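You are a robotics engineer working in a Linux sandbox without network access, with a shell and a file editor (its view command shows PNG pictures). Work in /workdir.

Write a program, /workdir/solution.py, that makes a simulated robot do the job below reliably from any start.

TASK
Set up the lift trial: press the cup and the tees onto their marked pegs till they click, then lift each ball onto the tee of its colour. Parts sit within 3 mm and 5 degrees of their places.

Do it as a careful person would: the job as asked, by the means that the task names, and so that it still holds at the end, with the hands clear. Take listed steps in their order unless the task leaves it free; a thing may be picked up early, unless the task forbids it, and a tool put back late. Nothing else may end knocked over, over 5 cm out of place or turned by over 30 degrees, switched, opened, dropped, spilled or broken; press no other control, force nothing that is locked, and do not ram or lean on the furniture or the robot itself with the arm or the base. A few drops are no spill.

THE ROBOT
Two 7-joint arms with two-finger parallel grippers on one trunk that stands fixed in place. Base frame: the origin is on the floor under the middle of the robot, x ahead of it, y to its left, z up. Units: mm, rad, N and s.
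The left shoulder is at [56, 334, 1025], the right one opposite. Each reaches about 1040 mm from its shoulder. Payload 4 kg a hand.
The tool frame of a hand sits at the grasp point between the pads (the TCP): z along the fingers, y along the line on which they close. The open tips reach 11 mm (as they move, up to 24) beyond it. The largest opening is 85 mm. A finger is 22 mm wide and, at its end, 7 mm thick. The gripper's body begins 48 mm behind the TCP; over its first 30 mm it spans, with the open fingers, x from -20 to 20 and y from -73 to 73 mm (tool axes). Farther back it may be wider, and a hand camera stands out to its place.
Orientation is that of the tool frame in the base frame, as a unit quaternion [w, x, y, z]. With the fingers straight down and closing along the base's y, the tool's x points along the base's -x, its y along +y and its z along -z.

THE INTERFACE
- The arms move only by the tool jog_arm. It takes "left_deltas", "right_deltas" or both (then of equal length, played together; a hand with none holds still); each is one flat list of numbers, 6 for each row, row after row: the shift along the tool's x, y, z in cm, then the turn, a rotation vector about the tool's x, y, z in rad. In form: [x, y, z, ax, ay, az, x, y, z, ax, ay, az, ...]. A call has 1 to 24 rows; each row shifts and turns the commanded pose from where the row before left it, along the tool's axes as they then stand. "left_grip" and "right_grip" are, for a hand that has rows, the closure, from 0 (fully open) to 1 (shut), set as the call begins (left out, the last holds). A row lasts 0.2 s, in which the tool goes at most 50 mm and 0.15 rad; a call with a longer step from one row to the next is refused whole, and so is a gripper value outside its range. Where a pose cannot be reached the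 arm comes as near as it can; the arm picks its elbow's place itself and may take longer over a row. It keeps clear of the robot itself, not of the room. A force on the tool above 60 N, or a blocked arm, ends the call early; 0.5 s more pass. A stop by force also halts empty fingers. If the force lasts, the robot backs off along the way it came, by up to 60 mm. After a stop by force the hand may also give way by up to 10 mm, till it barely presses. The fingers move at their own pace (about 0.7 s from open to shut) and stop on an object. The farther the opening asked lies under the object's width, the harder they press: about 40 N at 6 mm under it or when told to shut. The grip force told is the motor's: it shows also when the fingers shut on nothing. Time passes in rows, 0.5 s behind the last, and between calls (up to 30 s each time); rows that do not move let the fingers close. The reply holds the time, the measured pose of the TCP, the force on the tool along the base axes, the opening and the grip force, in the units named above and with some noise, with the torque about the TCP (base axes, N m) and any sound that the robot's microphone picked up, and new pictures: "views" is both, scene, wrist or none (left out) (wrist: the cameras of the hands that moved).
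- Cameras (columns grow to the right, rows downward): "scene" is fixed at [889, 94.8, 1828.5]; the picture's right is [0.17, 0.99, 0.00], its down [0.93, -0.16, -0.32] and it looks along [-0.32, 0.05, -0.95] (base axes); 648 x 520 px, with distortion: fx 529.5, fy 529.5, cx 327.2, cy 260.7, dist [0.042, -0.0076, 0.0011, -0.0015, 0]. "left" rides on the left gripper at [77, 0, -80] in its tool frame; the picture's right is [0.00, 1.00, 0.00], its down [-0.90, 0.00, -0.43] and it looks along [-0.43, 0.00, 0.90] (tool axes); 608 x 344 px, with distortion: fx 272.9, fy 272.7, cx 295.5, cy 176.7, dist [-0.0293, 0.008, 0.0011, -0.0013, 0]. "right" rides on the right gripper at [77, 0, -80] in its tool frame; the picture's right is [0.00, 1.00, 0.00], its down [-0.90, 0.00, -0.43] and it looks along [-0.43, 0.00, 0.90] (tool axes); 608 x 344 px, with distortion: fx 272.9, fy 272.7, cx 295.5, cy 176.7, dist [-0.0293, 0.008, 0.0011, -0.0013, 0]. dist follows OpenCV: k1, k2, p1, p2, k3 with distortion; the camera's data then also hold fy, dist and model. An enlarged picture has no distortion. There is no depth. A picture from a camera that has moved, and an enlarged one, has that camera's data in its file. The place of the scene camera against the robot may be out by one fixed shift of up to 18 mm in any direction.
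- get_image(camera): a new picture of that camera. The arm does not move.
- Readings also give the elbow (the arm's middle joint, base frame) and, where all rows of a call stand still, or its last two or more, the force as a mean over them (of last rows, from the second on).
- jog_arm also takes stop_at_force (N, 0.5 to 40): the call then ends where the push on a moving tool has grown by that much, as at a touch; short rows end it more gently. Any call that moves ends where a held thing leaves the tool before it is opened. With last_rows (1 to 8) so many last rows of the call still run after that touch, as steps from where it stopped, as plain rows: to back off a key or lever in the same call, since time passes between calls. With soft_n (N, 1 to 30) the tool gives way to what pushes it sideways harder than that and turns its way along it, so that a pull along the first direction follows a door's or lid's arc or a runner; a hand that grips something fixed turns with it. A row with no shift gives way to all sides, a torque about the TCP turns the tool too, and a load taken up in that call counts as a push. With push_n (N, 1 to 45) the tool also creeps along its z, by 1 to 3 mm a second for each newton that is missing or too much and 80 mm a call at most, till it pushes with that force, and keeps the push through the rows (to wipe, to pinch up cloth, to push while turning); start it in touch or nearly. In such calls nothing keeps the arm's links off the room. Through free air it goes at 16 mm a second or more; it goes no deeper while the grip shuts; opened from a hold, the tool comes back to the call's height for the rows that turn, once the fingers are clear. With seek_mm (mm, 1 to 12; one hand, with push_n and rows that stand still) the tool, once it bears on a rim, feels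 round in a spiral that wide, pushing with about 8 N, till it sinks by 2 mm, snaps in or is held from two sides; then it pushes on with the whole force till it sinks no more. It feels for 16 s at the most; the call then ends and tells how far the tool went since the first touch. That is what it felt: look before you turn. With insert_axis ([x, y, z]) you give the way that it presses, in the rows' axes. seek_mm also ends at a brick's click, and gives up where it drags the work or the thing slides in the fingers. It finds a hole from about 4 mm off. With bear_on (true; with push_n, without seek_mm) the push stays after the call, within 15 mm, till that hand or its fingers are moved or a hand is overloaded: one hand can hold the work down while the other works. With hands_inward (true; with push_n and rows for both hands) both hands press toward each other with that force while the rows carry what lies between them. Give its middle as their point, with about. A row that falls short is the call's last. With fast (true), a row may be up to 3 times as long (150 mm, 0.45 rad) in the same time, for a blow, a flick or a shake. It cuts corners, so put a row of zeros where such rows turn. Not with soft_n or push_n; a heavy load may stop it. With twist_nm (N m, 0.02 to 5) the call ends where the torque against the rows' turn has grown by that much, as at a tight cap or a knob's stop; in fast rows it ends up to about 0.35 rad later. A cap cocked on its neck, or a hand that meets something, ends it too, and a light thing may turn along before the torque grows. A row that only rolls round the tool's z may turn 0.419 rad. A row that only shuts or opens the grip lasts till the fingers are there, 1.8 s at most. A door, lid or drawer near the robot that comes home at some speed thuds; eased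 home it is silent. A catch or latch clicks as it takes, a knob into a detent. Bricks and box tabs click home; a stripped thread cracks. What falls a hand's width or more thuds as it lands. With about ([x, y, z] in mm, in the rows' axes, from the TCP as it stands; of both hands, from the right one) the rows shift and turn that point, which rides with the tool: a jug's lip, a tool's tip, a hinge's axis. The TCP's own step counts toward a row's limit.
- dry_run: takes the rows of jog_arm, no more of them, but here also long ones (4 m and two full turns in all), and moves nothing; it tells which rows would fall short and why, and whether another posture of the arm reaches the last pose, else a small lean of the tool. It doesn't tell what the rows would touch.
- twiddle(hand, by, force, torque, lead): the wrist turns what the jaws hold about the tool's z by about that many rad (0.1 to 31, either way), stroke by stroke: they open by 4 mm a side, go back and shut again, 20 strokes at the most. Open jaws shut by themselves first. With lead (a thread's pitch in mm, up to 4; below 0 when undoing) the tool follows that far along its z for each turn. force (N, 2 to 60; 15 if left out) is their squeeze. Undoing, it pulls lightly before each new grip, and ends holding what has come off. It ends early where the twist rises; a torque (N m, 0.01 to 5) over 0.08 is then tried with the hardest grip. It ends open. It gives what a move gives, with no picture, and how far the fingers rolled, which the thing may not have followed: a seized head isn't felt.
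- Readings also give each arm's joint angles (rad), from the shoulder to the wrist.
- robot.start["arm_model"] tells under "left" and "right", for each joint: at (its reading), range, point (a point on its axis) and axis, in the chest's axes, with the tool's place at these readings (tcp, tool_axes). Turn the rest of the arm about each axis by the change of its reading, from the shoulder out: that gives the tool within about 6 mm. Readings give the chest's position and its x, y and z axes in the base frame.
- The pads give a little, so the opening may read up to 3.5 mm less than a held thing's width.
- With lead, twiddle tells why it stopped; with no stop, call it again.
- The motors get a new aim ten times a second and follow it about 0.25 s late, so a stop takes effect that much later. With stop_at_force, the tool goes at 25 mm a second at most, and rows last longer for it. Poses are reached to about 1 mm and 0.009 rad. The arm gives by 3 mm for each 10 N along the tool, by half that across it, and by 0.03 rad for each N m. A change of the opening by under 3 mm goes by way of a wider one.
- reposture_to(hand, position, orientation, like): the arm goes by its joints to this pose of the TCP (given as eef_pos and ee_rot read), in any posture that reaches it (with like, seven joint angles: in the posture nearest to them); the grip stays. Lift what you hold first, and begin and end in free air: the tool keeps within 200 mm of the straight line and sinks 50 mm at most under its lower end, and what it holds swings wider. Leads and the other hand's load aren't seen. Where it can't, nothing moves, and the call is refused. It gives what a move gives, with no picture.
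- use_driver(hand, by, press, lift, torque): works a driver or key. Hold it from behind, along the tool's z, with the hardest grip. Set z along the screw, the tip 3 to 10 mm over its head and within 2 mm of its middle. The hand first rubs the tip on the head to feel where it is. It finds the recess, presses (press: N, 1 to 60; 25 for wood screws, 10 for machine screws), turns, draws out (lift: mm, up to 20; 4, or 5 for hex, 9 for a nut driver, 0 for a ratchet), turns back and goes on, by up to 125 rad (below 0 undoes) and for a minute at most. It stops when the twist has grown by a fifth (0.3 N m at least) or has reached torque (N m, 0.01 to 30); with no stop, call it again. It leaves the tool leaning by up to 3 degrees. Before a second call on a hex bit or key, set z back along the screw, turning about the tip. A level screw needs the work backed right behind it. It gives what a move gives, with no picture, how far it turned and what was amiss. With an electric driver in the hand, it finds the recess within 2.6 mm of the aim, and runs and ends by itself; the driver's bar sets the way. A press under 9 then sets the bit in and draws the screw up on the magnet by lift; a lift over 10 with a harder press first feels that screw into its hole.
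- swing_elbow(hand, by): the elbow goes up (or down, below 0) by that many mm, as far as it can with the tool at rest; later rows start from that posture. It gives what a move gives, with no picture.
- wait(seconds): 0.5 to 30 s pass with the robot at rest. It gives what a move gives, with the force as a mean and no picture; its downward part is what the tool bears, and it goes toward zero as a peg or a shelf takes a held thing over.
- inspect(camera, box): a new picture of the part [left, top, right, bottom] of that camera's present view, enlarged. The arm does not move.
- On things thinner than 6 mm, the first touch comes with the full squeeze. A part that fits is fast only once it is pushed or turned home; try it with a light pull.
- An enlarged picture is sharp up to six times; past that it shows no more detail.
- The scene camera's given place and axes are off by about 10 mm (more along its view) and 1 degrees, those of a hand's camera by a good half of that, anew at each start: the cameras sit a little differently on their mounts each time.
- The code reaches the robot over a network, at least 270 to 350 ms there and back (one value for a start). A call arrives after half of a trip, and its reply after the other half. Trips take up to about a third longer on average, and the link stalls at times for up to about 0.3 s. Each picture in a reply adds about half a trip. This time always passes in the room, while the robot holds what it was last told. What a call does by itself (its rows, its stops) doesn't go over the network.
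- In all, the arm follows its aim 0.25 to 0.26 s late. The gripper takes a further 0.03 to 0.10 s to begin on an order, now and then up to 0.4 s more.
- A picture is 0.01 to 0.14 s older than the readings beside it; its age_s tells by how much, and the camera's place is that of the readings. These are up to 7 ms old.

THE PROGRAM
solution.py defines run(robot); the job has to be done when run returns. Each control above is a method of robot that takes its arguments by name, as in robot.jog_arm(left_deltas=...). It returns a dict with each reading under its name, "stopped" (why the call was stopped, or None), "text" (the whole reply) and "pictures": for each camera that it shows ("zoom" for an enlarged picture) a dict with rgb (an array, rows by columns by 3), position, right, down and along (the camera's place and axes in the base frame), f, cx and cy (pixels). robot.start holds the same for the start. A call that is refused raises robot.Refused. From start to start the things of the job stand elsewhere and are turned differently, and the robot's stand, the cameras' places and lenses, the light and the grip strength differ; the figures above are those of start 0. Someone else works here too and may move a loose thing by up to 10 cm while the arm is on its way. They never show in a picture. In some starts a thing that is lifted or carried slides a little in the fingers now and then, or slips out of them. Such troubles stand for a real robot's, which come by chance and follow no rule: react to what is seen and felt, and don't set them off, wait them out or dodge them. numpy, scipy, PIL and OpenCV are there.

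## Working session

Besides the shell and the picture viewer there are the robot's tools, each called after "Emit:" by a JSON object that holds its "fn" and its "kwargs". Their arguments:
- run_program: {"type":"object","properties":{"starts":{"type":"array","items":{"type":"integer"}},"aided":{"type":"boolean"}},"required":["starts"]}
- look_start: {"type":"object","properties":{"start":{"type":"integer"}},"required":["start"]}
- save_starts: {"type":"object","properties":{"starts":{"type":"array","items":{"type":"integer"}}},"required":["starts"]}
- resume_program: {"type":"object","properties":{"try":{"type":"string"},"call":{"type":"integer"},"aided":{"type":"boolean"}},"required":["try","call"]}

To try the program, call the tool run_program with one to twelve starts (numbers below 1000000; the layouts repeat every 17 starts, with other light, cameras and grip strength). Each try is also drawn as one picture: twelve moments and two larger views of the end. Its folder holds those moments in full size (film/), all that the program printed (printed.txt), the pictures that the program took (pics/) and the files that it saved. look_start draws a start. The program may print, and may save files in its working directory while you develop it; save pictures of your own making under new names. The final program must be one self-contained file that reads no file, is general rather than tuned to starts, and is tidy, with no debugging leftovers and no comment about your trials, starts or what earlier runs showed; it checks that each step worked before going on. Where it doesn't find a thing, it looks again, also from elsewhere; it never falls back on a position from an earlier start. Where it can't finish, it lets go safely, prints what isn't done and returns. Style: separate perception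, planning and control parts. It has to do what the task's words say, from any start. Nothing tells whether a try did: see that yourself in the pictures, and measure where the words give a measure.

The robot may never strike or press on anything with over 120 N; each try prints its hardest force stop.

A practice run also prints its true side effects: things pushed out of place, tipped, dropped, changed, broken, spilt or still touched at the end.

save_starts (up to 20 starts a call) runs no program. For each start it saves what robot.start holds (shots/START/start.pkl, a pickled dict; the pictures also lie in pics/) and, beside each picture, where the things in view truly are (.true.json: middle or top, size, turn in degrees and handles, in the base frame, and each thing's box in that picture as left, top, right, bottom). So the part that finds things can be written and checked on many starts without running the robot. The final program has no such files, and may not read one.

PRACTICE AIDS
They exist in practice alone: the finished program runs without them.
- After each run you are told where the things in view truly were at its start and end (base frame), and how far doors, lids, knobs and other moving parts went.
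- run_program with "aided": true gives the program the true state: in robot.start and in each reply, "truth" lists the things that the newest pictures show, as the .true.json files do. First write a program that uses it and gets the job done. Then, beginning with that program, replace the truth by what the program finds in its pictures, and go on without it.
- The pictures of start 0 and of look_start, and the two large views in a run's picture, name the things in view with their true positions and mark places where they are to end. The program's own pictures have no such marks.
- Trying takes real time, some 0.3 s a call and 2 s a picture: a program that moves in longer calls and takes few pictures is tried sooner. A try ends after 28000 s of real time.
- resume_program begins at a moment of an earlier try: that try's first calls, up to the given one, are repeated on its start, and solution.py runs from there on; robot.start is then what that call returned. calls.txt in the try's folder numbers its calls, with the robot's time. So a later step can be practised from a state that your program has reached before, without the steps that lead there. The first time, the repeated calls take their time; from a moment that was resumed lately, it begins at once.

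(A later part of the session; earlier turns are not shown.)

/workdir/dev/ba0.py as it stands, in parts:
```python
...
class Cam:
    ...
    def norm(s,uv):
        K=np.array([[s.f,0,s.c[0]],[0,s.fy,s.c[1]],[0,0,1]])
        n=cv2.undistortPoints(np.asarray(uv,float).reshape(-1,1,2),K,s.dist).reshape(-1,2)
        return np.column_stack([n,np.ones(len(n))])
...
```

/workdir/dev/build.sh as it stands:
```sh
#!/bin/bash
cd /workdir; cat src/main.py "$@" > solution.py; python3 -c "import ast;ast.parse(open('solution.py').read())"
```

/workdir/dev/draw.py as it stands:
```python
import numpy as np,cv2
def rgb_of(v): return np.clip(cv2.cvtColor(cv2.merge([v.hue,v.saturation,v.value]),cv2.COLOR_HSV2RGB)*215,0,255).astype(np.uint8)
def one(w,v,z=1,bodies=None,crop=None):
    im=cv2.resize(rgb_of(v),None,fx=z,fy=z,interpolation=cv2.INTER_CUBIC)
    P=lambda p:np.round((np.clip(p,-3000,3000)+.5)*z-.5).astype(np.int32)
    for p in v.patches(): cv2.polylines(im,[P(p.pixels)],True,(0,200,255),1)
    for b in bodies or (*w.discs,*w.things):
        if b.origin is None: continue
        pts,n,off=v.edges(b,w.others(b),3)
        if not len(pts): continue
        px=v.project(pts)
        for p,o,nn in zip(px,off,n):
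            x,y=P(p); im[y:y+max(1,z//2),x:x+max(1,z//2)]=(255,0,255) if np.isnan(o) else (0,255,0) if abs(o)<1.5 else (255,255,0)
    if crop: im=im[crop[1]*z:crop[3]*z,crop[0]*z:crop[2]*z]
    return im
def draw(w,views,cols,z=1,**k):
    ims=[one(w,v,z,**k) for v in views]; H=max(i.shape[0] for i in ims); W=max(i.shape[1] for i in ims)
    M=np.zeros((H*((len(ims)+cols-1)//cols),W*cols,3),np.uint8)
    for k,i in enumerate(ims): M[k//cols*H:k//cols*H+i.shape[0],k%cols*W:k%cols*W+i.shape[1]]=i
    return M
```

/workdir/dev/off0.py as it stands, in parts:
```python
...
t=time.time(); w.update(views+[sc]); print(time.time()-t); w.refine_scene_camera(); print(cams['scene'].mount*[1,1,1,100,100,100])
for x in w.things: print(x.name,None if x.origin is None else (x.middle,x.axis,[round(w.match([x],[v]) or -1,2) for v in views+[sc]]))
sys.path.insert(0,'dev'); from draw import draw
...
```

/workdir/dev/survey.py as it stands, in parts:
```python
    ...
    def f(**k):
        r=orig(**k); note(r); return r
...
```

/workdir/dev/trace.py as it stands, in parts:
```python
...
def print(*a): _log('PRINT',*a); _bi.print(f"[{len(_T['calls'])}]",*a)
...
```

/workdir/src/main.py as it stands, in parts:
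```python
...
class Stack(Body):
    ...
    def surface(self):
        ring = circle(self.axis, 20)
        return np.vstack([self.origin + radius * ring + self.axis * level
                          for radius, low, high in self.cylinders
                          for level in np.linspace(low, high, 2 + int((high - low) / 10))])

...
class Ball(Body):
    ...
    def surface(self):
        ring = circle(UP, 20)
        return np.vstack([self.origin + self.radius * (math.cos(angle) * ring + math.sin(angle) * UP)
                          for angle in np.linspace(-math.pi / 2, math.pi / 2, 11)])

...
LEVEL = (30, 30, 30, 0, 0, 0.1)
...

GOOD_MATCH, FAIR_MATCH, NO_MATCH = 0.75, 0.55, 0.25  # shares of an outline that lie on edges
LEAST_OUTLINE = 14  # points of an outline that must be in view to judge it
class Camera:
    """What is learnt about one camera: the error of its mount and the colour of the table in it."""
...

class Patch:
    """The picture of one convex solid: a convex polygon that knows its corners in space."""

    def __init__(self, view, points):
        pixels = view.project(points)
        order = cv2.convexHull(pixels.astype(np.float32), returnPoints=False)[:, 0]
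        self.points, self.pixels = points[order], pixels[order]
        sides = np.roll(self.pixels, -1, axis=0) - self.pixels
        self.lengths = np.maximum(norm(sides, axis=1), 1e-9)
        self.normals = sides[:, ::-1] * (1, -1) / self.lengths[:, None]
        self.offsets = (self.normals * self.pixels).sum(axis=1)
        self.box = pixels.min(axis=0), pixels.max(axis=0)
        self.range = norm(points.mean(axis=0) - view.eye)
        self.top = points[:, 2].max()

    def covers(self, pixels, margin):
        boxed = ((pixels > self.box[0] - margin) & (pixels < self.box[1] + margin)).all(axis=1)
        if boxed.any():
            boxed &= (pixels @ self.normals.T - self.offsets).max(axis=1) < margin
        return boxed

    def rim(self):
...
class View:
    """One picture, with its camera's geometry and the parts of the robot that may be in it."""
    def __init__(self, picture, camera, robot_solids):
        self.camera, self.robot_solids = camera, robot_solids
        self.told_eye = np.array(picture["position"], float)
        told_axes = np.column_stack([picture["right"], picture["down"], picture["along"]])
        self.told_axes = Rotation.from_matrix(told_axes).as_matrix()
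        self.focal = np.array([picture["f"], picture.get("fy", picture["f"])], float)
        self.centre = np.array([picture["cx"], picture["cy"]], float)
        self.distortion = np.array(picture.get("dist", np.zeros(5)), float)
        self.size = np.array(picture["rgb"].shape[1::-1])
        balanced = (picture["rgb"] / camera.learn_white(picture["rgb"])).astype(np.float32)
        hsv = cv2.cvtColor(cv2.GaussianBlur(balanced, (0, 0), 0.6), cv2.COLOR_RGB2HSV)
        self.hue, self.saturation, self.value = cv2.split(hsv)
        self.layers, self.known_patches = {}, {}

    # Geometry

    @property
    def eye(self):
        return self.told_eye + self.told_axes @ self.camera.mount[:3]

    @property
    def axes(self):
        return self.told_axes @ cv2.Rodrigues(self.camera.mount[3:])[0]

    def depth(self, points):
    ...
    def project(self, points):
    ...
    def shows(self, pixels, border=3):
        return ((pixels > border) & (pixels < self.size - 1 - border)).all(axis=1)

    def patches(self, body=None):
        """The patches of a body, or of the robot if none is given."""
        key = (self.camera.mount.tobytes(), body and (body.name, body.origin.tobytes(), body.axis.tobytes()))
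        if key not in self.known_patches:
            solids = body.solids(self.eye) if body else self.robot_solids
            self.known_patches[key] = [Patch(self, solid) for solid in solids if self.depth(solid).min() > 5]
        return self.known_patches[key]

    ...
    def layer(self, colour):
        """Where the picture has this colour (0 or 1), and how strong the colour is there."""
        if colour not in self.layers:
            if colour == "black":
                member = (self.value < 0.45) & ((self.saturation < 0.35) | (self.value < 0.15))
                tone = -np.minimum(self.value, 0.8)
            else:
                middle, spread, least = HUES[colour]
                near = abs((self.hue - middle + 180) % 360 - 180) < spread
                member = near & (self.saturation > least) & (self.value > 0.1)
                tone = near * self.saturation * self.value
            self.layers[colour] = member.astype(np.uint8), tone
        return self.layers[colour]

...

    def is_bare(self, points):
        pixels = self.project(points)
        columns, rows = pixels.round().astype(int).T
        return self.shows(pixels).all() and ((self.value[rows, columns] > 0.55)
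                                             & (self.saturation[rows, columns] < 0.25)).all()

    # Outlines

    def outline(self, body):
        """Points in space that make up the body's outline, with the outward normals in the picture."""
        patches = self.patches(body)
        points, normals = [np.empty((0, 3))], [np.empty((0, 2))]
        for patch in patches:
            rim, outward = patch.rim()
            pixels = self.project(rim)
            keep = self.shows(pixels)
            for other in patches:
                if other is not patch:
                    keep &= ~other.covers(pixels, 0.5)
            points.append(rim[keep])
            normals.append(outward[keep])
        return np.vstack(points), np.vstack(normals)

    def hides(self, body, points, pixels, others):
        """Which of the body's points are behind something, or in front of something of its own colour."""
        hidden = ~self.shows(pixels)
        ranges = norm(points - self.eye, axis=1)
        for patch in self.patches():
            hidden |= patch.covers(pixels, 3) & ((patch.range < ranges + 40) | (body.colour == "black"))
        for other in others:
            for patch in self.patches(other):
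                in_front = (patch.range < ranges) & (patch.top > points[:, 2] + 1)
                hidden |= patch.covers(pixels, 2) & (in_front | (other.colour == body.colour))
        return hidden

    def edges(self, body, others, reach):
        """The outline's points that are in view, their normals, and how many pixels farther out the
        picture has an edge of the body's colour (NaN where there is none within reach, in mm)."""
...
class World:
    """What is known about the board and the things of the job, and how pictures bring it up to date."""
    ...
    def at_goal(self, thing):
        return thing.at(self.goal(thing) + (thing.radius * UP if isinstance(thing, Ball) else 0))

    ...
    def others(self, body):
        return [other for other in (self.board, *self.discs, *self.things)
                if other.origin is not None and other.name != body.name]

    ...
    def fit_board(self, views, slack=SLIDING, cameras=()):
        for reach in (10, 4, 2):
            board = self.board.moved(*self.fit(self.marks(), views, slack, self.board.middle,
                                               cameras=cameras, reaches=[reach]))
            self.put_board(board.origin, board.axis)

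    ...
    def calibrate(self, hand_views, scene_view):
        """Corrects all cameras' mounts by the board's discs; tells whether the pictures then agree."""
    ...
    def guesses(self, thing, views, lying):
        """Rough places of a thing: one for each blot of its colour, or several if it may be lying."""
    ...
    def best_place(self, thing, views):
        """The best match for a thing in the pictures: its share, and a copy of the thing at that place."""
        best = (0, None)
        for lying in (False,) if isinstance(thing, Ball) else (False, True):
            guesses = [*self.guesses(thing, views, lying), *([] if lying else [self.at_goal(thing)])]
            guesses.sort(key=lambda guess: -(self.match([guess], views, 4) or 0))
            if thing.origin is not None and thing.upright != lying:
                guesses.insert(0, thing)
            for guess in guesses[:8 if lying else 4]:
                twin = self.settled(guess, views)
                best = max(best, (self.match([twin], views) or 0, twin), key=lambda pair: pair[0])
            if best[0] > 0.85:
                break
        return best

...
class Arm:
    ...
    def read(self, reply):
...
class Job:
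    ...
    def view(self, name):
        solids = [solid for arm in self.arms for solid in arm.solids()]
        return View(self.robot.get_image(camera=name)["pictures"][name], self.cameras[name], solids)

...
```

View /workdir/v/o.png

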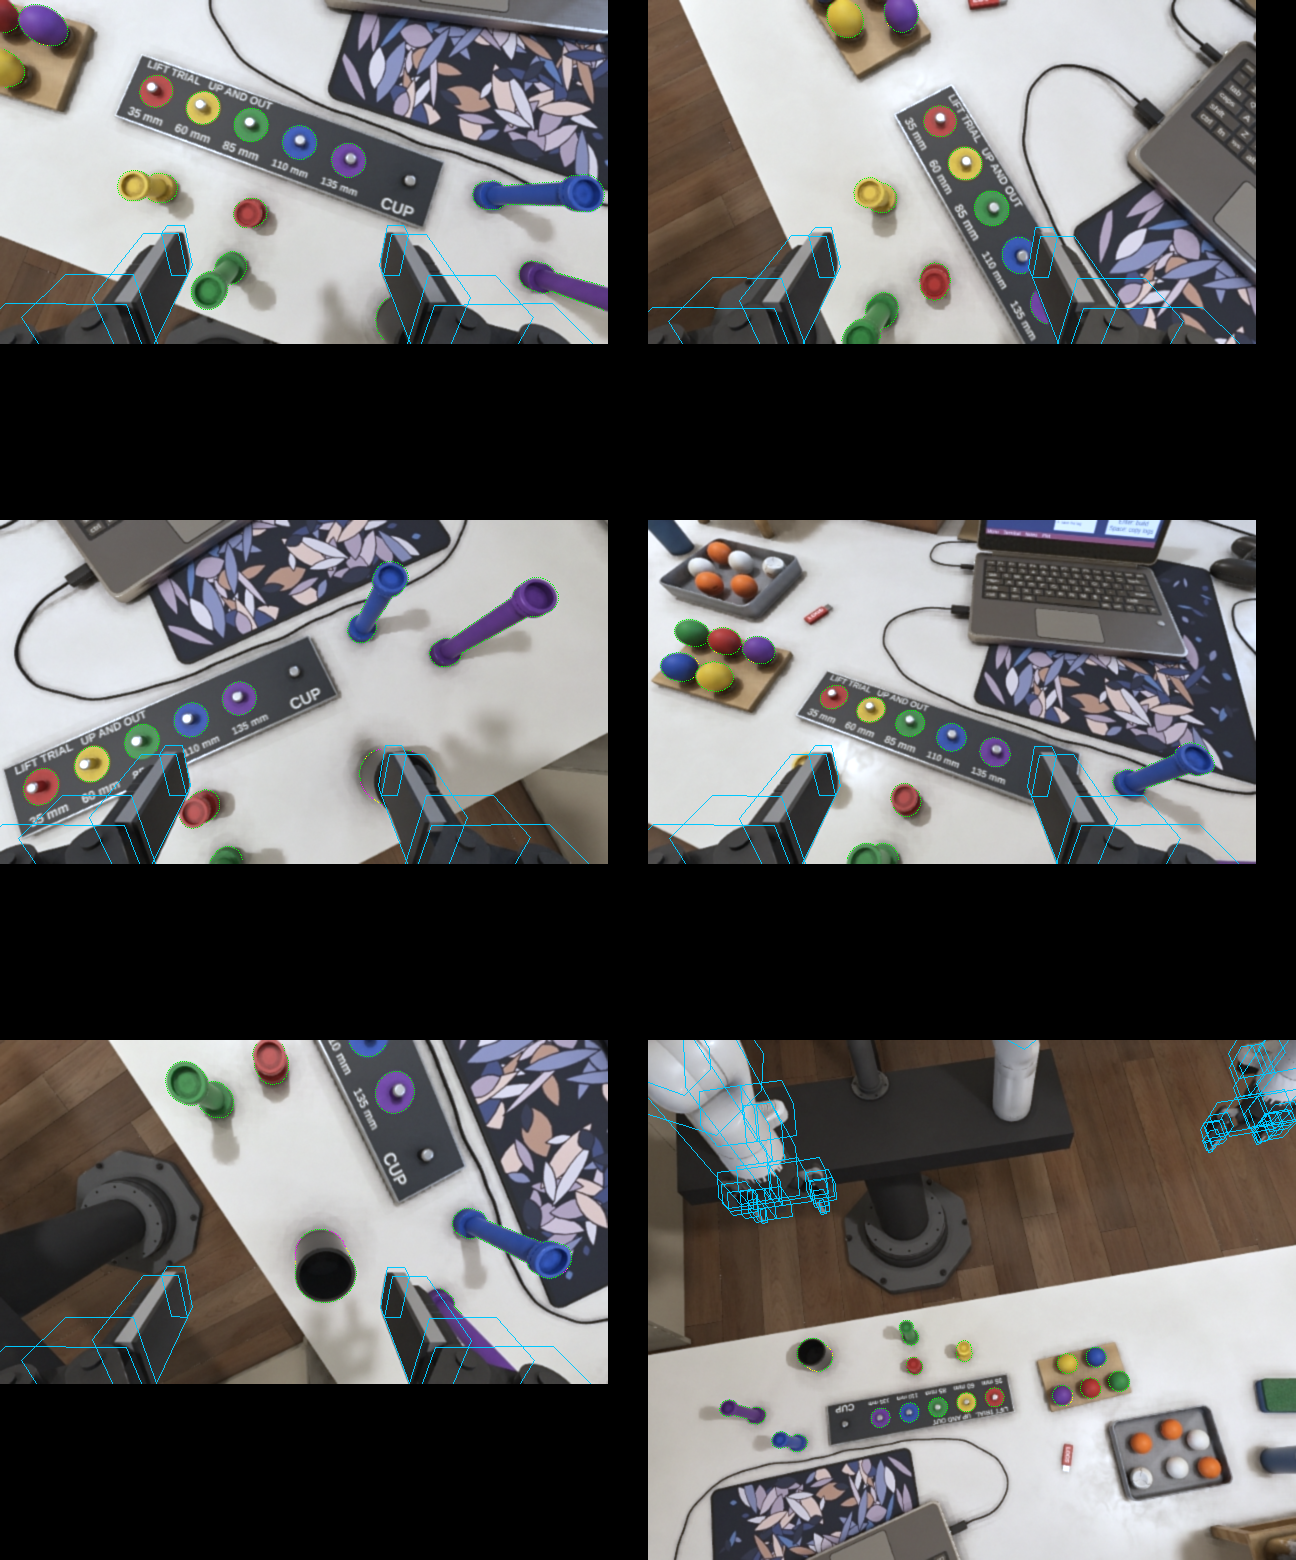

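```bash
cd /workdir; python3 -m cProfile -s cumtime dev/off0.py | grep -A45 "function calls" | cut -c1-150
```

```text
         8340699 function calls (8321773 primitive calls) in 43.789 seconds

   Ordered by: cumulative time

   ncalls  tottime  percall  cumtime  percall filename:lineno(function)
    528/1    0.009    0.000   43.790   43.790 {built-in method builtins.exec}
        1    0.009    0.009   43.790   43.790 off0.py:1(<module>)
        1    0.000    0.000   38.405   38.405 main.py:629(update)
       11    0.001    0.000   38.315    3.483 main.py:615(search)
       11    0.002    0.000   38.039    3.458 main.py:600(best_place)
     4788    1.114    0.000   31.899    0.007 main.py:392(edges)
      634    0.165    0.000   24.844    0.039 main.py:478(match)
       20    0.001    0.000   21.393    1.070 {method 'sort' of 'list' objects}
      500    0.006    0.000   21.391    0.043 main.py:605(<lambda>)
       60    0.096    0.002   16.153    0.269 main.py:487(fit)
       52    0.002    0.000   13.960    0.268 main.py:516(settled)
     8478    3.803    0.000   13.708    0.002 main.py:380(hides)
     4788    0.342    0.000   12.293    0.003 main.py:365(outline)
    62825    5.642    0.000    9.660    0.000 main.py:301(project)
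   350435    5.225    0.000    8.915    0.000 main.py:255(covers)
      168    0.006    0.000    8.203    0.049 _util.py:684(inner)
      168    0.021    0.000    8.196    0.049 least_squares.py:266(least_squares)
   106233    0.570    0.000    7.958    0.000 main.py:320(patches)
     6627    0.037    0.000    6.833    0.001 _differentiable_functions.py:413(__call__)
     6627    0.025    0.000    6.775    0.001 least_squares.py:262(__call__)
     6627    0.851    0.000    6.750    0.001 main.py:497(misfits)
      168    0.004    0.000    6.665    0.040 trf.py:113(trf)
      168    0.070    0.000    6.658    0.040 trf.py:415(trf_no_bounds)
      920    0.063    0.000    6.455    0.007 _numdiff.py:278(approx_derivative)
      920    0.086    0.000    6.181    0.007 _numdiff.py:663(_dense_difference)
     5706    0.064    0.000    6.031    0.001 _numdiff.py:871(__call__)
      920    0.006    0.000    5.337    0.006 _differentiable_functions.py:739(jac)
      920    0.009    0.000    5.305    0.006 _differentiable_functions.py:702(_update_jac)
      752    0.020    0.000    5.291    0.007 _differentiable_functions.py:438(__call__)
     9414    0.658    0.000    4.300    0.000 main.py:243(__init__)
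   867230    3.687    0.000    3.687    0.000 {method 'reduce' of 'numpy.ufunc' objects}
       72    0.007    0.000    2.725    0.038 __init__.py:1(<module>)
   370814    0.428    0.000    2.329    0.000 {method 'all' of 'numpy.ndarray' objects}
    11070    0.043    0.000    2.168    0.000 main.py:404(<genexpr>)
     9308    0.719    0.000    2.152    0.000 main.py:261(rim)
     7380    0.113    0.000    2.125    0.000 _interpolation.py:374(map_coordinates)
    80728    0.541    0.000    2.050    0.000 main.py:294(axes)
        1    0.000    0.000    1.993    1.993 main.py:564(calibrate)
     3654    0.265    0.000    1.907    0.001 main.py:107(solids)
   371162    0.228    0.000    1.903    0.000 _methods.py:66(_all)
     7380    1.896    0.000    1.896    0.000 {built-in method scipy.ndimage._nd_image.geometric_transform}
```

```bash
cd /workdir; cat > dev/ed.py <<'E'
def edit(path,*pairs):
    s=open(path).read()
    for a,b in zip(pairs[::2],pairs[1::2]):
        assert s.count(a)==1,(s.count(a),a)
        s=s.replace(a,b)
    open(path,'w').write(s)
E
cat > /tmp/e.py <<'E'
import sys; sys.path.insert(0,'dev'); from ed import edit
edit('src/main.py',
'''        self.box = pixels.min(axis=0), pixels.max(axis=0)
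''','''        self.box = bounds(pixels)
''',
'''    def covers(self, pixels, margin):
        boxed = ((pixels > self.box[0] - margin) & (pixels < self.box[1] + margin)).all(axis=1)
        if boxed.any():
            boxed &= (pixels @ self.normals.T - self.offsets).max(axis=1) < margin
        return boxed
''','''    def overlaps(self, box):
        return self.box[0] < box[2] and box[0] < self.box[2] and self.box[1] < box[3] and box[1] < self.box[3]

    def covers(self, pixels, margin):
        return (pixels @ self.normals.T - self.offsets).max(axis=1) < margin
''',
'''class Patch:
''','''def bounds(pixels, margin=0):
    return (pixels.min(axis=0) - margin).tolist() + (pixels.max(axis=0) + margin).tolist()


class Patch:
''',
'''                member = (self.value < 0.45) & ((self.saturation < 0.35) | (self.value < 0.15))
                tone = -np.minimum(self.value, 0.8)
''','''                dark = self.value < np.clip(0.72 * cv2.dilate(self.value, np.ones((11, 11))), 0.45, 0.7)
                member = dark & ((self.saturation < 0.35) | (self.value < 0.15))
                tone = -np.minimum(self.value, 1.0)
''',
'''        for patch in patches:
            rim, outward''','''        for patch in (patch for patch in patches if patch.overlaps((0, 0, *self.size))):
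            rim, outward''',
'''        hidden = ~self.shows(pixels)
        ranges = norm(points - self.eye, axis=1)
        for patch in self.patches():
            hidden |= patch.covers(pixels, 3) & ((patch.range < ranges + 40) | (body.colour == "black"))
        for other in others:
            for patch in self.patches(other):
                in_front = (patch.range < ranges) & (patch.top > points[:, 2] + 1)
                hidden |= patch.covers(pixels, 2) & (in_front | (other.colour == body.colour))
        return hidden
''','''        hidden = ~self.shows(pixels)
        box, ranges = bounds(pixels, 3), norm(points - self.eye, axis=1)
        for patch in self.patches():
            if patch.overlaps(box):
                hidden |= patch.covers(pixels, 3)
        for other in others:
            for patch in self.patches(other):
                if patch.overlaps(box):
                    in_front = (patch.range < ranges) & (patch.top > points[:, 2] + 1)
                    hidden |= patch.covers(pixels, 2) & (in_front | (other.colour == body.colour))
        return hidden
''',
'''        pixels = self.project(points)
        seen = ~self.hides(body, points, pixels, others)
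        points, normals, pixels = points[seen], normals[seen], pixels[seen]
        if not len(points):
            return points, normals, np.empty(0)
''','''        if len(points):
            seen = ~self.hides(body, points, self.project(points), others)
            points, normals = points[seen], normals[seen]
        if not len(points):
            return points, normals, np.empty(0)
        pixels = self.project(points)
''',
'''    def is_bare(self, points):
''','''    def coloured(self, body):
        """Whether the picture has the body's colour, for those points of its surface that fall in it."""
        pixels = self.project(body.surface()[::3])
        columns, rows = pixels[self.shows(pixels)].round().astype(int).T
        return self.layer(body.colour)[0][rows, columns]

    def is_bare(self, points):
''',
'''            guesses = [*self.guesses(thing, views, lying), *([] if lying else [self.at_goal(thing)])]
            guesses.sort(''','''            guesses = []
            for guess in [*([] if lying else [self.at_goal(thing)]), *self.guesses(thing, views, lying)]:
                repeated = any(norm(guess.middle - other.middle) < 5 and guess.axis @ other.axis > 0.99
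                               for other in guesses)
                shares = [hits.mean() for hits in (view.coloured(guess) for view in views) if len(hits)]
                if not repeated and shares and np.percentile(shares, 70) > 0.35:
                    guesses.append(guess)
            guesses.sort(''',
'''            if best[0] > 0.85:''','''            if best[0] > GOOD_MATCH:''',
'GOOD_MATCH, FAIR_MATCH, NO_MATCH = 0.75, 0.55, 0.25','GOOD_MATCH, FAIR_MATCH, NO_MATCH = 0.8, 0.55, 0.25',
'''        self.layers, self.known_patches = {}, {}

    # Geometry

    @property
    def eye(self):
        return self.told_eye + self.told_axes @ self.camera.mount[:3]

    @property
    def axes(self):
        return self.told_axes @ cv2.Rodrigues(self.camera.mount[3:])[0]
''','''        self.layers, self.known_patches = {}, {}

    # Geometry

    @property
    def eye(self):
        return self.told_eye + self.told_axes @ self.camera.mount[:3]

    @property
    def axes(self):
        return self.told_axes @ cv2.Rodrigues(self.camera.mount[3:])[0]
''')
E
python3 /tmp/e.py; sed -i 's/round(w.match(\[x\],\[v\]) or -1,2)/round(float(w.match([x],[v]) or -1),2)/' dev/off0.py; python3 dev/off0.py | tail -16; dev/build.sh dev/trace.py
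```

```text
[735.02  11.43 741.3 ] [ 0.01 -1.    0.  ]
True 1.6257858276367188
[745.57   6.71 741.94] 730.6446163320104 [ 4.3  -0.08 -3.22  0.5   0.41 -0.25] [-0.96  5.01  4.28 -0.8   0.14  0.97] 0.9959685308225605 0.9995448316956685
11.17406940460205
[-7.94  1.73  3.92 -1.13  0.81  0.98]
red ball (array([764.8 , 347.26, 764.17]), array([0., 0., 1.]), [0.98, -1.0, -1.0, 0.92, -1.0, 0.95])
yellow ball (array([708.76, 312.61, 765.41]), array([0., 0., 1.]), [0.99, 0.98, -1.0, 0.97, -1.0, 0.96])
green ball (array([761.36, 407.02, 763.78]), array([0., 0., 1.]), [-1.0, -1.0, -1.0, 0.93, -1.0, 0.93])
blue ball (array([705.7 , 374.26, 762.84]), array([0., 0., 1.]), [-1.0, -1.0, -1.0, 0.88, -1.0, 0.85])
purple ball (array([769.34, 289.14, 762.53]), array([0., 0., 1.]), [0.95, 0.92, -1.0, 0.92, -1.0, 0.84])
cup (array([ 602.03, -185.23,  763.31]), array([0., 0., 1.]), [0.97, -1.0, 0.56, -1.0, 0.95, 0.86])
red tee (array([654.39,   5.87, 748.2 ]), array([0., 0., 1.]), [0.99, 0.99, 0.99, 0.99, 0.99, 1.0])
yellow tee (array([644.96, 111.7 , 760.53]), array([0., 0., 1.]), [0.98, 0.99, -1.0, -1.0, -1.0, 0.99])
green tee (array([590.26,   6.41, 772.82]), array([0., 0., 1.]), [0.97, 0.98, 0.97, 0.99, 0.96, 0.99])
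blue tee (array([ 763.98, -241.09,  784.95]), array([0., 0., 1.]), [0.96, -1.0, 0.96, 0.96, 0.95, 0.97])
purple tee (array([ 695.3 , -318.43,  797.4 ]), array([0., 0., 1.]), [0.97, -1.0, 0.95, -1.0, 0.98, 0.96])
```

Emit:
{"fn": "run_program", "kwargs": {"starts": [0], "aided": true}}

```text
start 0: the program ran to its end; ended at 501 s after 287 calls; force stops 0; side effects: none; picture: runs/010_start0/film.png
truly, at the start (base frame, mm): trial board middle [743.0, 7.0, 741.0], turned -90.0 degrees; practice ball middle [765.0, 347.0, 764.0], turned -177.0 degrees; practice ball middle [709.0, 314.0, 764.0], turned -177.0 degrees; practice ball middle [762.0, 407.0, 764.0], turned -177.0 degrees; practice ball middle [706.0, 374.0, 764.0], turned -177.0 degrees; practice ball middle [769.0, 287.0, 764.0], turned -177.0 degrees; red tee middle [655.0, 6.0, 748.0], turned -80.0 degrees; yellow tee middle [646.0, 111.0, 760.0], turned -110.0 degrees; green tee middle [591.0, 6.0, 773.0], turned -73.0 degrees; blue tee middle [764.0, -241.0, 785.0], turned -106.0 degrees; purple tee middle [696.0, -318.0, 798.0], turned -60.0 degrees; catch cup middle [602.0, -185.0, 763.0], turned -98.0 degrees
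truly, at the end (base frame, mm): trial board middle [741.0, 6.0, 741.0], turned -91.0 degrees; practice ball middle [747.0, 156.0, 793.0], turned -166.0 degrees; practice ball middle [746.0, 98.0, 818.0], turned -158.0 degrees; practice ball middle [746.0, 40.0, 843.0], turned 134.0 degrees; practice ball middle [745.0, -18.0, 868.0], turned 129.0 degrees; practice ball middle [745.0, -76.0, 893.0], turned 144.0 degrees; red tee middle [747.0, 156.0, 759.0], turned -165.0 degrees; yellow tee middle [746.0, 98.0, 771.0], turned -115.0 degrees; green tee middle [746.0, 40.0, 784.0], turned -78.0 degrees; blue tee middle [745.0, -18.0, 796.0], turned -89.0 degrees; purple tee middle [745.0, -76.0, 809.0], turned -41.0 degrees; catch cup middle [744.0, -144.0, 774.0], turned -98.0 degrees; ball rest middle [736.0, 344.0, 738.0], turned -87.0 degrees
truly, parts that move: space bar slides from 0 (shut) to 1 (open) mm: -0 at the start, -0 to -0 on the way, -0 at the end
[287] The lift trial is set up.
```

```bash
cd /workdir; sed -n '1,110p' runs/010_start0/trace.txt | cut -c1-330
```

```text
[  1 t=  5.5] jog right 24 {'right_grip': 0.0} [500.9, -427.9, 1025.1] gap 85.1 F [-0.7, 0.4, -0.2]
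[  2 t= 11.2] jog left 24 {'left_grip': 0.0} [498.6, 430.8, 1027.2] gap 85.3 F [0.1, -0.1, 0.4]
[  4 t= 15.6] jog left 13 {'left_grip': 0.0} [741.4, 9.2, 955.3] gap 85.3 F [0.0, 0.3, 0.4]
[  6 t= 18.6] jog left 8 {'left_grip': 0.0} [666.3, -14.2, 960.0] gap 85.3 F [0.8, -0.1, 0.6]
[  8 t= 22.5] jog left 7 {'left_grip': 0.0} [610.9, 70.7, 958.7] gap 85.3 F [0.0, 0.6, -0.8]
[ 10 t= 25.3] jog left 7 {'left_grip': 0.0} [713.0, 78.1, 956.8] gap 85.3 F [0.3, 0.3, 0.9]
[ 12 t= 28.8] jog left 11 {'left_grip': 0.0} [497.2, 429.2, 1025.4] gap 85.3 F [0.5, 0.8, -0.5]
[ 13 t= 32.5] jog right 13 {'right_grip': 0.0} [737.1, 9.3, 956.0] gap 85.1 F [-0.3, 0.4, 0.0]
[ 15 t= 35.4] jog right 8 {'right_grip': 0.0} [709.4, -58.3, 958.7] gap 85.1 F [0.1, 0.5, -0.3]
[ 17 t= 38.2] jog right 7 {'right_grip': 0.0} [615.1, -48.8, 958.1] gap 85.1 F [-0.3, 0.5, -1.0]
[ 19 t= 42.1] jog right 7 {'right_grip': 0.0} [665.8, 34.7, 959.8] gap 85.1 F [0.1, 1.1, 0.1]
[ 21 t= 46.3] jog right 13 {'right_grip': 0.0} [501.6, -431.9, 1020.5] gap 85.1 F [-0.2, 0.1, 0.0]
[ 22 t= 46.3] ev1 fit_board None 0.7s moved [-1.4, 4.8, 0.0]
[ 22 t= 46.3] ev2 fit_board None 0.8s moved [4.7, -1.6, -0.5]
[ 22 t= 46.3] ev0 calibrate True 2.1s board:[3.6, -0.4, -0.2] axis [-0.0, -1.0, 0.0] true tilt 0 table 729.5 match 0.99 1.00 scene [-1.2, 5.4, 4.6][-0.0084, 0.001, 0.0062] left [-2.2, 0.9, 6.1][0.0114, -0.0058, 0.0012] right [5.8, -4.1, -2.6][-0.0055, 0.001, -0.0047]
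[ 22 t= 46.3] ev3 update None 18.3s red ball:[-0.0, 1.1, -1.0] yellow ball:[0.0, 0.0, -0.0] green ball:[-0.9, 0.7, 0.4] blue ball:[-1.7, 1.9, -0.2] purple ball:[0.2, 1.7, -2.1] cup:[1.2, -1.1, -2.0] red tee:[0.1, -0.6, -0.8] yellow tee:[-0.6, 0.3, -0.5] green tee:[0.3, -0.2, -0.8] blue tee:[1.3, 0.9, -0.1] purple tee:[1.4, 0.4, 
[ 22 t= 46.3] ===== cup
[ 24 t= 72.1] jog right 11 {'right_grip': 0.19} [600.2, -190.6, 834.9] gap 69.2 F [-1.3, 0.7, 0.3]
[ 26 t= 72.1] ev4 update None 0.2s  | board 0.99 | 0.97 0.96 0.95 0.85 0.88 0.83 0.88 0.99 0.92 0.97 0.91
[ 26 t= 72.1] ev5 refine True 0.0s cup:[2.4, -0.7, -0.8] match 0.97 moved [1.2, 0.3, 1.2]
[ 27 t= 74.7] jog right 2 {} [601.8, -186.3, 838.0] gap 69.2 F [-0.5, 0.6, 0.5]
[ 28 t= 77.5] jog right 2 {'stop_at_force': 8} [603.4, -185.3, 788.4] gap 69.2 F [0.3, 1.1, 0.3]
[ 29 t= 78.8] jog right 2 {} [600.8, -185.7, 786.6] gap 69.2 F [0.3, -0.9, -0.1]
[ 30 t= 78.8] ev6 update None 0.1s  | board None | None None None None None 0.95 0.80 None 0.88 0.96 0.87
[ 30 t= 78.8] ev7 refine True 0.1s cup:[2.7, -0.8, -0.5] match 0.98 moved [0.4, -0.0, 0.2]
[ 31 t= 80.7] jog right 2 {} [601.4, -187.3, 788.2] gap 69.2 F [-0.7, 0.5, 0.3]
[ 32 t= 82.7] jog right 1 {'right_grip': 1.0} [601.3, -187.2, 788.3] gap 56.0 F [-0.4, -0.5, 0.1]
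[ 34 t= 85.4] jog right 7 {} [667.2, -164.2, 826.8] gap 56.0 F [0.6, 0.0, -0.9]
[ 36 t= 85.4] ev8 refine_held True 0.1s cup:[2.8, -0.6, -0.7] match 1.00 moved [0.3, 0.3, -0.2] axis [0.002, 0.002, 1.0]
[ 36 t= 85.4] ev9 update None 0.2s  | board 0.95 | 0.97 0.96 0.94 0.85 0.88 0.96 0.87 0.99 0.91 0.89 0.86
[ 36 t= 85.4] ev10 fit_board None 0.1s moved [1.0, -0.4, 0.0]
[ 37 t= 88.5] jog right 4 {} [743.7, -143.9, 827.1] gap 56.0 F [0.2, -0.4, -1.0]
[ 38 t= 89.9] jog right 1 {'stop_at_force': 8} [744.0, -144.0, 813.7] gap 56.0 F [-0.4, -0.5, -1.1]
[ 39 t= 91.1] jog right 2 {} [743.0, -143.7, 814.3] gap 56.0 F [-0.4, -0.4, -1.1]
[ 40 t= 94.6] jog right 4 {'push_n': 25, 'seek_mm': 4} [744.3, -143.9, 799.6] gap 56.0 F [1.1, 1.7, 0.1] the right tool went since the first touch: [0.4, 0.1, -0.8] heard: snap stopped in row 4 (right hand): it sank and bears again, or is held from two sides; the commanded pose is now t
[ 41 t= 95.9] jog right 1 {'right_grip': 0.19} [745.6, -143.9, 798.5] gap 69.4 F [0.4, 0.7, 0.3]
[ 42 t= 97.2] jog right 2 {} [745.3, -144.5, 848.0] gap 69.4 F [-1.3, 0.3, -1.6]
[ 42 t= 97.2] ===== red tee
[ 44 t=100.5] jog right 3 {} [745.7, -142.1, 960.9] gap 69.4 F [0.3, -0.8, 0.2]
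[ 45 t=105.2] jog right 19 {'right_grip': 0.52} [656.7, -0.9, 818.5] gap 40.9 F [0.5, 0.4, 0.1]
[ 47 t=105.2] ev11 update None 0.9s red tee:[-0.5, 2.4, -1.1] green tee:[-0.9, 3.4, -1.7] | board 0.65 | 0.96 0.96 0.94 0.84 0.88 None 0.99 0.70 0.93 0.97 0.89
[ 47 t=105.2] ev12 refine True 0.0s red tee:[-0.5, 2.4, -1.2] match 0.99 moved [0.0, 0.0, -0.0]
[ 48 t=108.5] jog right 2 {} [657.6, 4.0, 820.2] gap 40.9 F [-0.4, -0.1, -0.5]
[ 49 t=111.3] jog right 2 {'stop_at_force': 8} [659.0, 3.3, 768.4] gap 40.9 F [-0.5, 0.0, 0.1]
[ 50 t=112.5] jog right 2 {} [655.7, 3.8, 770.2] gap 40.9 F [-0.2, 1.4, -0.2]
[ 51 t=112.5] ev13 update None 0.1s  | board 0.32 | None None None None None None 0.97 0.58 0.89 None None
[ 51 t=112.5] ev14 refine True 0.0s red tee:[-0.7, 2.5, -1.3] match 0.98 moved [-0.2, 0.1, -0.2]
[ 52 t=114.6] jog right 1 {'right_grip': 1.0} [655.7, 3.9, 770.9] gap 27.2 F [-0.4, -0.8, 1.0]
[ 54 t=119.2] jog right 16 {} [704.8, 125.7, 811.9] gap 27.2 F [-0.3, -0.6, 0.0]
[ 56 t=119.2] ev15 refine_held True 0.1s red tee:[2.0, 0.1, -2.2] axis [-0.01, -0.01, 1.0] true tilt 1 match 0.96 moved [-2.1, 0.8, 1.0] axis [-0.01, -0.011, 1.0]
[ 56 t=119.2] ev16 update None 0.2s  | board 0.91 | 0.96 0.65 0.93 0.74 0.66 None 0.96 0.87 0.73 0.97 0.96
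[ 56 t=119.2] ev17 fit_board None 0.1s moved [1.0, 0.9, 0.0]
[ 57 t=122.2] jog right 3 {} [747.9, 155.4, 811.5] gap 27.2 F [-0.4, 0.2, 0.3]
[ 58 t=123.5] jog right 1 {'stop_at_force': 8} [745.5, 155.9, 799.4] gap 27.2 F [0.2, 0.5, -0.1]
[ 59 t=127.1] jog right 4 {'push_n': 25, 'seek_mm': 4} [745.4, 155.7, 781.8] gap 27.2 F [-0.2, 0.7, -0.2] the right tool went since the first touch: [-0.6, -0.1, -0.8] heard: snap stopped in row 4 (right hand): it sank and bears again, or is held from two sides; the commanded pose is now t
[ 60 t=128.4] jog right 1 {'right_grip': 0.52} [745.4, 155.7, 781.8] gap 41.2 F [0.6, 0.1, 0.6]
[ 61 t=129.6] jog right 2 {} [746.3, 157.3, 832.3] gap 41.2 F [0.9, -0.1, 0.3]
[ 61 t=129.6] ===== yellow tee
[ 63 t=133.4] jog right 3 {} [744.5, 153.1, 956.7] gap 41.2 F [-0.4, 0.0, 0.3]
[ 64 t=135.8] jog right 7 {'right_grip': 0.52} [641.6, 107.7, 843.7] gap 41.2 F [0.6, 0.2, 0.6]
[ 66 t=135.8] ev18 update None 0.2s  | board 0.94 | 0.97 0.90 0.94 0.85 0.88 None 0.94 0.77 0.65 0.97 0.96
[ 66 t=135.8] ev19 refine True 0.0s yellow tee:[1.2, 1.2, -0.6] match 0.99 moved [1.8, 0.9, -0.1]
[ 67 t=139.1] jog right 2 {} [645.2, 112.0, 841.3] gap 41.2 F [0.0, -0.1, 1.1]
[ 68 t=140.4] jog right 2 {} [644.8, 110.5, 841.2] gap 41.2 F [-0.7, 0.7, 0.2]
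[ 69 t=143.3] jog right 2 {'stop_at_force': 8} [644.6, 111.5, 789.0] gap 41.2 F [0.1, 0.0, -0.3]
[ 70 t=144.5] jog right 2 {} [645.6, 110.5, 791.2] gap 41.2 F [0.2, 0.0, -0.5]
[ 71 t=144.5] ev20 update None 0.1s  | board 0.97 | None None None None None None 0.97 0.97 None None None
[ 71 t=144.5] ev21 refine True 0.1s yellow tee:[1.7, 1.2, -0.8] match 0.98 moved [0.4, 0.1, -0.1]
[ 72 t=146.6] jog right 1 {'right_grip': 1.0} [645.4, 110.6, 791.1] gap 27.7 F [0.3, 0.0, 0.7]
[ 74 t=149.3] jog right 7 {} [706.1, 69.0, 828.8] gap 27.7 F [-0.1, -0.4, 0.1]
[ 76 t=149.3] ev22 refine_held True 0.1s yellow tee:[1.6, 0.4, -1.1] axis [0.01, -0.01, 1.0] true tilt 1 match 0.98 moved [-0.4, 0.2, -0.2] axis [0.01, -0.008, 1.0]
[ 76 t=149.3] ev23 update None 0.2s  | board 0.94 | 0.96 0.82 0.94 0.84 0.73 None 0.96 0.98 None 0.97 0.96
[ 76 t=149.3] ev24 fit_board None 0.1s moved [-0.5, -0.4, 0.0]
[ 77 t=153.0] jog right 3 {} [744.7, 99.0, 830.0] gap 27.7 F [-0.2, -0.2, -0.4]
[ 78 t=155.2] jog right 1 {'stop_at_force': 8} [745.4, 98.2, 817.0] gap 27.7 F [-0.8, 0.2, -0.3]
[ 79 t=156.4] jog right 2 {} [745.5, 97.0, 817.8] gap 27.7 F [0.2, -0.6, 0.1]
[ 80 t=160.0] jog right 4 {'push_n': 25, 'seek_mm': 4} [746.0, 98.0, 802.0] gap 27.7 F [-0.2, 0.7, -0.1] the right tool went since the first touch: [0.1, 0.6, -0.8] heard: snap stopped in row 4 (right hand): it sank and bears again, or is held from two sides; the commanded pose is now t
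[ 81 t=161.2] jog right 1 {'right_grip': 0.52} [746.0, 97.9, 801.8] gap 41.1 F [0.1, -0.9, 0.3]
[ 82 t=162.4] jog right 2 {} [748.5, 95.9, 851.9] gap 41.1 F [0.5, 0.1, 0.4]
[ 82 t=162.4] ===== green tee
[ 84 t=165.8] jog right 3 {} [748.9, 96.4, 958.3] gap 41.1 F [-0.2, -0.3, -0.3]
[ 85 t=168.6] jog right 9 {'right_grip': 0.52} [582.7, 9.3, 866.4] gap 41.1 F [-0.8, -0.6, -0.2]
[ 87 t=168.6] ev25 update None 0.5s green tee:[1.9, 0.8, -1.2] | board 0.90 | 0.96 0.95 0.94 0.84 0.88 0.66 None None 0.96 0.97 0.96
[ 87 t=168.6] ev26 refine True 0.1s green tee:[1.9, 0.8, -1.2] match 0.96 moved [0.1, 0.0, -0.0]
[ 88 t=171.5] jog right 2 {} [590.8, 5.6, 865.7] gap 41.1 F [-0.6, 0.3, -0.3]
[ 89 t=174.5] jog right 2 {'stop_at_force': 8} [589.7, 3.3, 814.7] gap 41.1 F [0.3, -0.2, 0.8]
[ 90 t=175.7] jog right 2 {} [591.4, 7.0, 815.5] gap 41.1 F [-0.7, -0.6, 0.2]
[ 91 t=177.0] jog right 2 {} [590.8, 5.5, 815.5] gap 41.1 F [0.2, 0.6, 0.1]
[ 92 t=177.0] ev27 update None 0.1s  | board 0.90 | None None None None None None None None 0.95 None None
[ 92 t=177.0] ev28 refine True 0.1s green tee:[2.3, 1.0, -1.6] match 0.96 moved [0.4, 0.2, -0.4]
[ 93 t=178.9] jog right 1 {'right_grip': 1.0} [589.9, 5.7, 815.5] gap 27.5 F [0.3, -0.3, 0.6]
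[ 95 t=182.0] jog right 9 {} [707.7, 16.9, 856.3] gap 27.5 F [-0.2, -0.1, 0.5]
[ 97 t=182.0] ev29 refine_held True 0.1s green tee:[2.3, 0.7, -1.5] axis [0.01, -0.01, 1.0] true tilt 1 match 0.99 moved [-1.3, -0.3, 0.1] axis [0.009, -0.01, 1.0]
[ 97 t=182.0] ev30 update None 0.2s  | board 0.97 | 0.96 0.96 0.94 0.85 0.80 0.97 0.99 0.97 0.97 0.97 0.96
[ 97 t=182.0] ev31 fit_board None 0.1s moved [-0.5, 0.0, 0.0]
[ 98 t=184.8] jog right 2 {} [746.8, 38.1, 855.7] gap 27.5 F [-0.4, -0.7, 0.0]
[ 99 t=186.2] jog right 1 {'stop_at_force': 8} [743.3, 37.9, 842.4] gap 27.5 F [-0.3, 0.4, 0.0]
[100 t=187.4] jog right 2 {} [745.6, 38.4, 842.6] gap 27.5 F [0.3, -0.5, -0.3]
[101 t=191.0] jog right 4 {'push_n': 25, 'seek_mm': 4} [744.9, 39.9, 826.2] gap 27.5 F [-0.3, 0.8, -0.6] the right tool went since the first touch: [-0.6, 1.1, -0.9] heard: snap stopped in row 4 (right hand): it sank and bears again, or is held from two sides; the commanded pose is now t
[102 t=192.2] jog right 1 {'right_grip': 0.52} [746.0, 39.5, 826.0] gap 41.3 F [0.4, -0.2, 0.3]
[103 t=193.7] jog right 2 {} [744.7, 40.4, 876.1] gap 41.3 F [-0.4, -0.4, 0.9]
[103 t=193.7] ===== blue tee
[105 t=196.2] jog right 2 {} [744.0, 40.7, 956.9] gap 41.3 F [-0.3, 0.3, -1.0]
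[106 t=199.0] jog right 10 {'right_grip': 0.52} [766.3, -242.7, 889.3] gap 41.3 F [-0.6, -0.1, 0.6]
[108 t=199.0] ev32 update None 0.1s  | board 0.94 | 0.96 0.96 0.95 0.84 0.88 None None None None 0.88 None
[108 t=199.0] ev33 refine True 0.0s blue tee:[1.7, -0.2, -0.7] match 0.97 moved [0.4, -1.1, -0.6]
[109 t=201.5] jog right 2 {} [762.1, -240.7, 892.8] gap 41.3 F [0.9, 0.4, 0.2]
[110 t=202.8] jog right 2 {} [761.9, -240.6, 891.2] gap 41.3 F [-0.1, 0.6, 0.9]
[111 t=206.4] jog right 2 {'stop_at_force': 8} [762.6, -243.8, 840.7] gap 41.3 F [-0.5, 0.8, 0.4]
[112 t=207.6] jog right 2 {} [762.2, -240.7, 841.9] gap 41.3 F [0.1, -0.3, -0.4]
```

View /workdir/runs/010_start0/film.png

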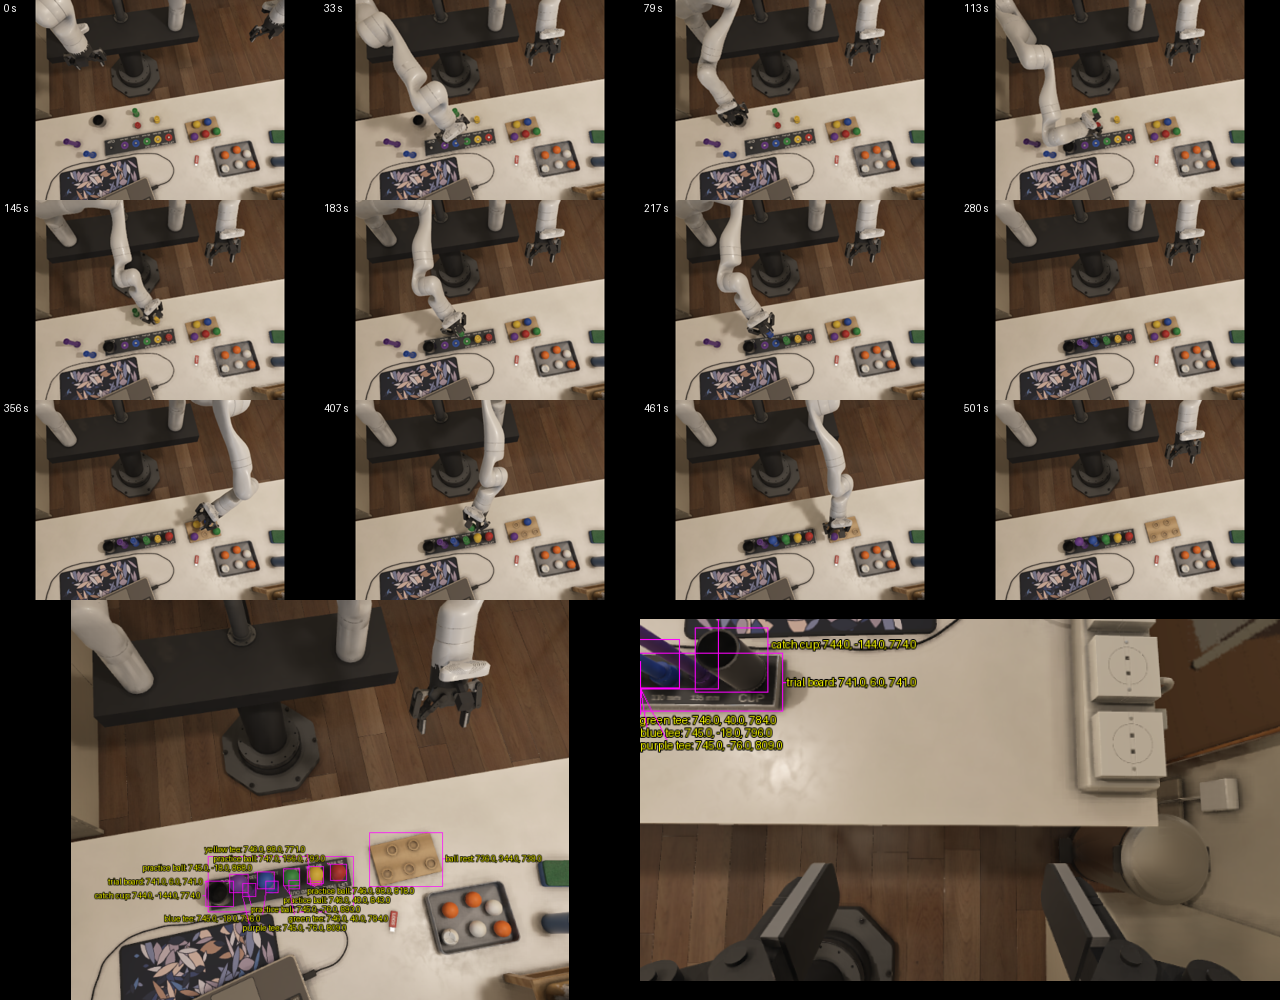

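```bash
cd /workdir; cat > dev/rp.py <<'E'
import sys,pickle,glob,time; sys.path.insert(0,'/workdir/src'); sys.path.insert(0,'/workdir/dev')
from main import *
import main
from PIL import Image
from draw import draw,one
np.set_printoptions(precision=2,suppress=True,linewidth=200)
class Replay:
    def __init__(s,run):
        s.dir=run if '/' in run else glob.glob(f'/workdir/runs/{run}')[0]; s.T=pickle.load(open(s.dir+'/trace.pkl','rb')); s.cams={n:Camera(n) for n in ('right','left','scene')}
        s.files={n:sorted((f for f in glob.glob(f'{s.dir}/pics/*_{n}.png') if not f.split('/')[-1].startswith('000')),key=lambda f:int(f.split('/')[-1].split('_')[0])) for n in s.cams}
    def file(s,i):
        v=s.T['views'][i]; k=sum(u['cam']==v['cam'] for u in s.T['views'][:i]); return s.files[v['cam']][k]
    def view(s,i):
        v=s.T['views'][i]; pic=dict(v['pic'],rgb=np.array(Image.open(s.file(i)).convert('RGB')))
        c=s.cams[v['cam']]; c.whites=list(v['whites'][:-1]); x=View(pic,c,v['solids']); x.id=i; return x
    def event(s,n,mounts=True):
        e=s.T['events'][n]; w=World(); B={b.name:b for b in (w.board,*w.discs,*w.things)}
        for k,(o,a,p,h) in e['state'].items(): b=B[k]; b.origin,b.axis,b.placed,b.hint=o,a,p,h
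        w.table=e['table']
        if mounts:
            for k,m in e['mounts'].items(): s.cams[k].mount=m.copy()
        def dec(x):
            if isinstance(x,list): return [dec(y) for y in x]
            if isinstance(x,tuple) and len(x)==2 and isinstance(x[0],str): return s.view(x[1]) if x[0]=='view' else B[x[1]] if x[0]=='body' else s.cams[x[1]]
            return x
        s.B=B; s.e=e
        return w,[dec(x) for x in e['args']],{k:dec(x) for k,x in e['kw'].items()}
    def events(s,name): return [i for i,e in enumerate(s.T['events']) if e['name']==name]
def ms(c): return c.mount*[1,1,1,1000,1000,1000]
E
cat > /tmp/a.py <<'E'
from rp import *
R=Replay('010_start0')
for rad in (19,19.2,18.8):
    main.DISC_RADIUS=rad
    w,(vs,sv),_=R.event(0); w.calibrate(vs,sv); print(rad,w.board.middle,w.table,ms(R.cams['right']),ms(R.cams['left']))
    for i in range(2): w.fit_board(vs,LEVEL,[R.cams['right'],R.cams['left']]); print('  ',w.board.middle,w.table,ms(R.cams['right']),ms(R.cams['left']))
    for v in vs:
        o=[]
        for d in w.discs:
            p,n,off=v.edges(d,w.others(d),2); k=np.isfinite(off)
            if k.sum()>25: o.append(np.linalg.lstsq(np.c_[n[k],np.ones(k.sum())],off[k],rcond=None)[0])
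        if rad==19: print(v.camera.name,R.T['views'][v.id]['pic']['age_s'],*o)
print(R.T['views'][1]['pic'])
E
PYTHONPATH=dev python3 /tmp/a.py
```

```text
Traceback (most recent call last):
  File "/tmp/a.py", line 1, in <module>
    from rp import *
  File "/workdir/dev/rp.py", line 2, in <module>
    from main import *
  File "/workdir/src/main.py", line 11, in <module>
    import cv2
ModuleNotFoundError: No module named 'cv2'
```

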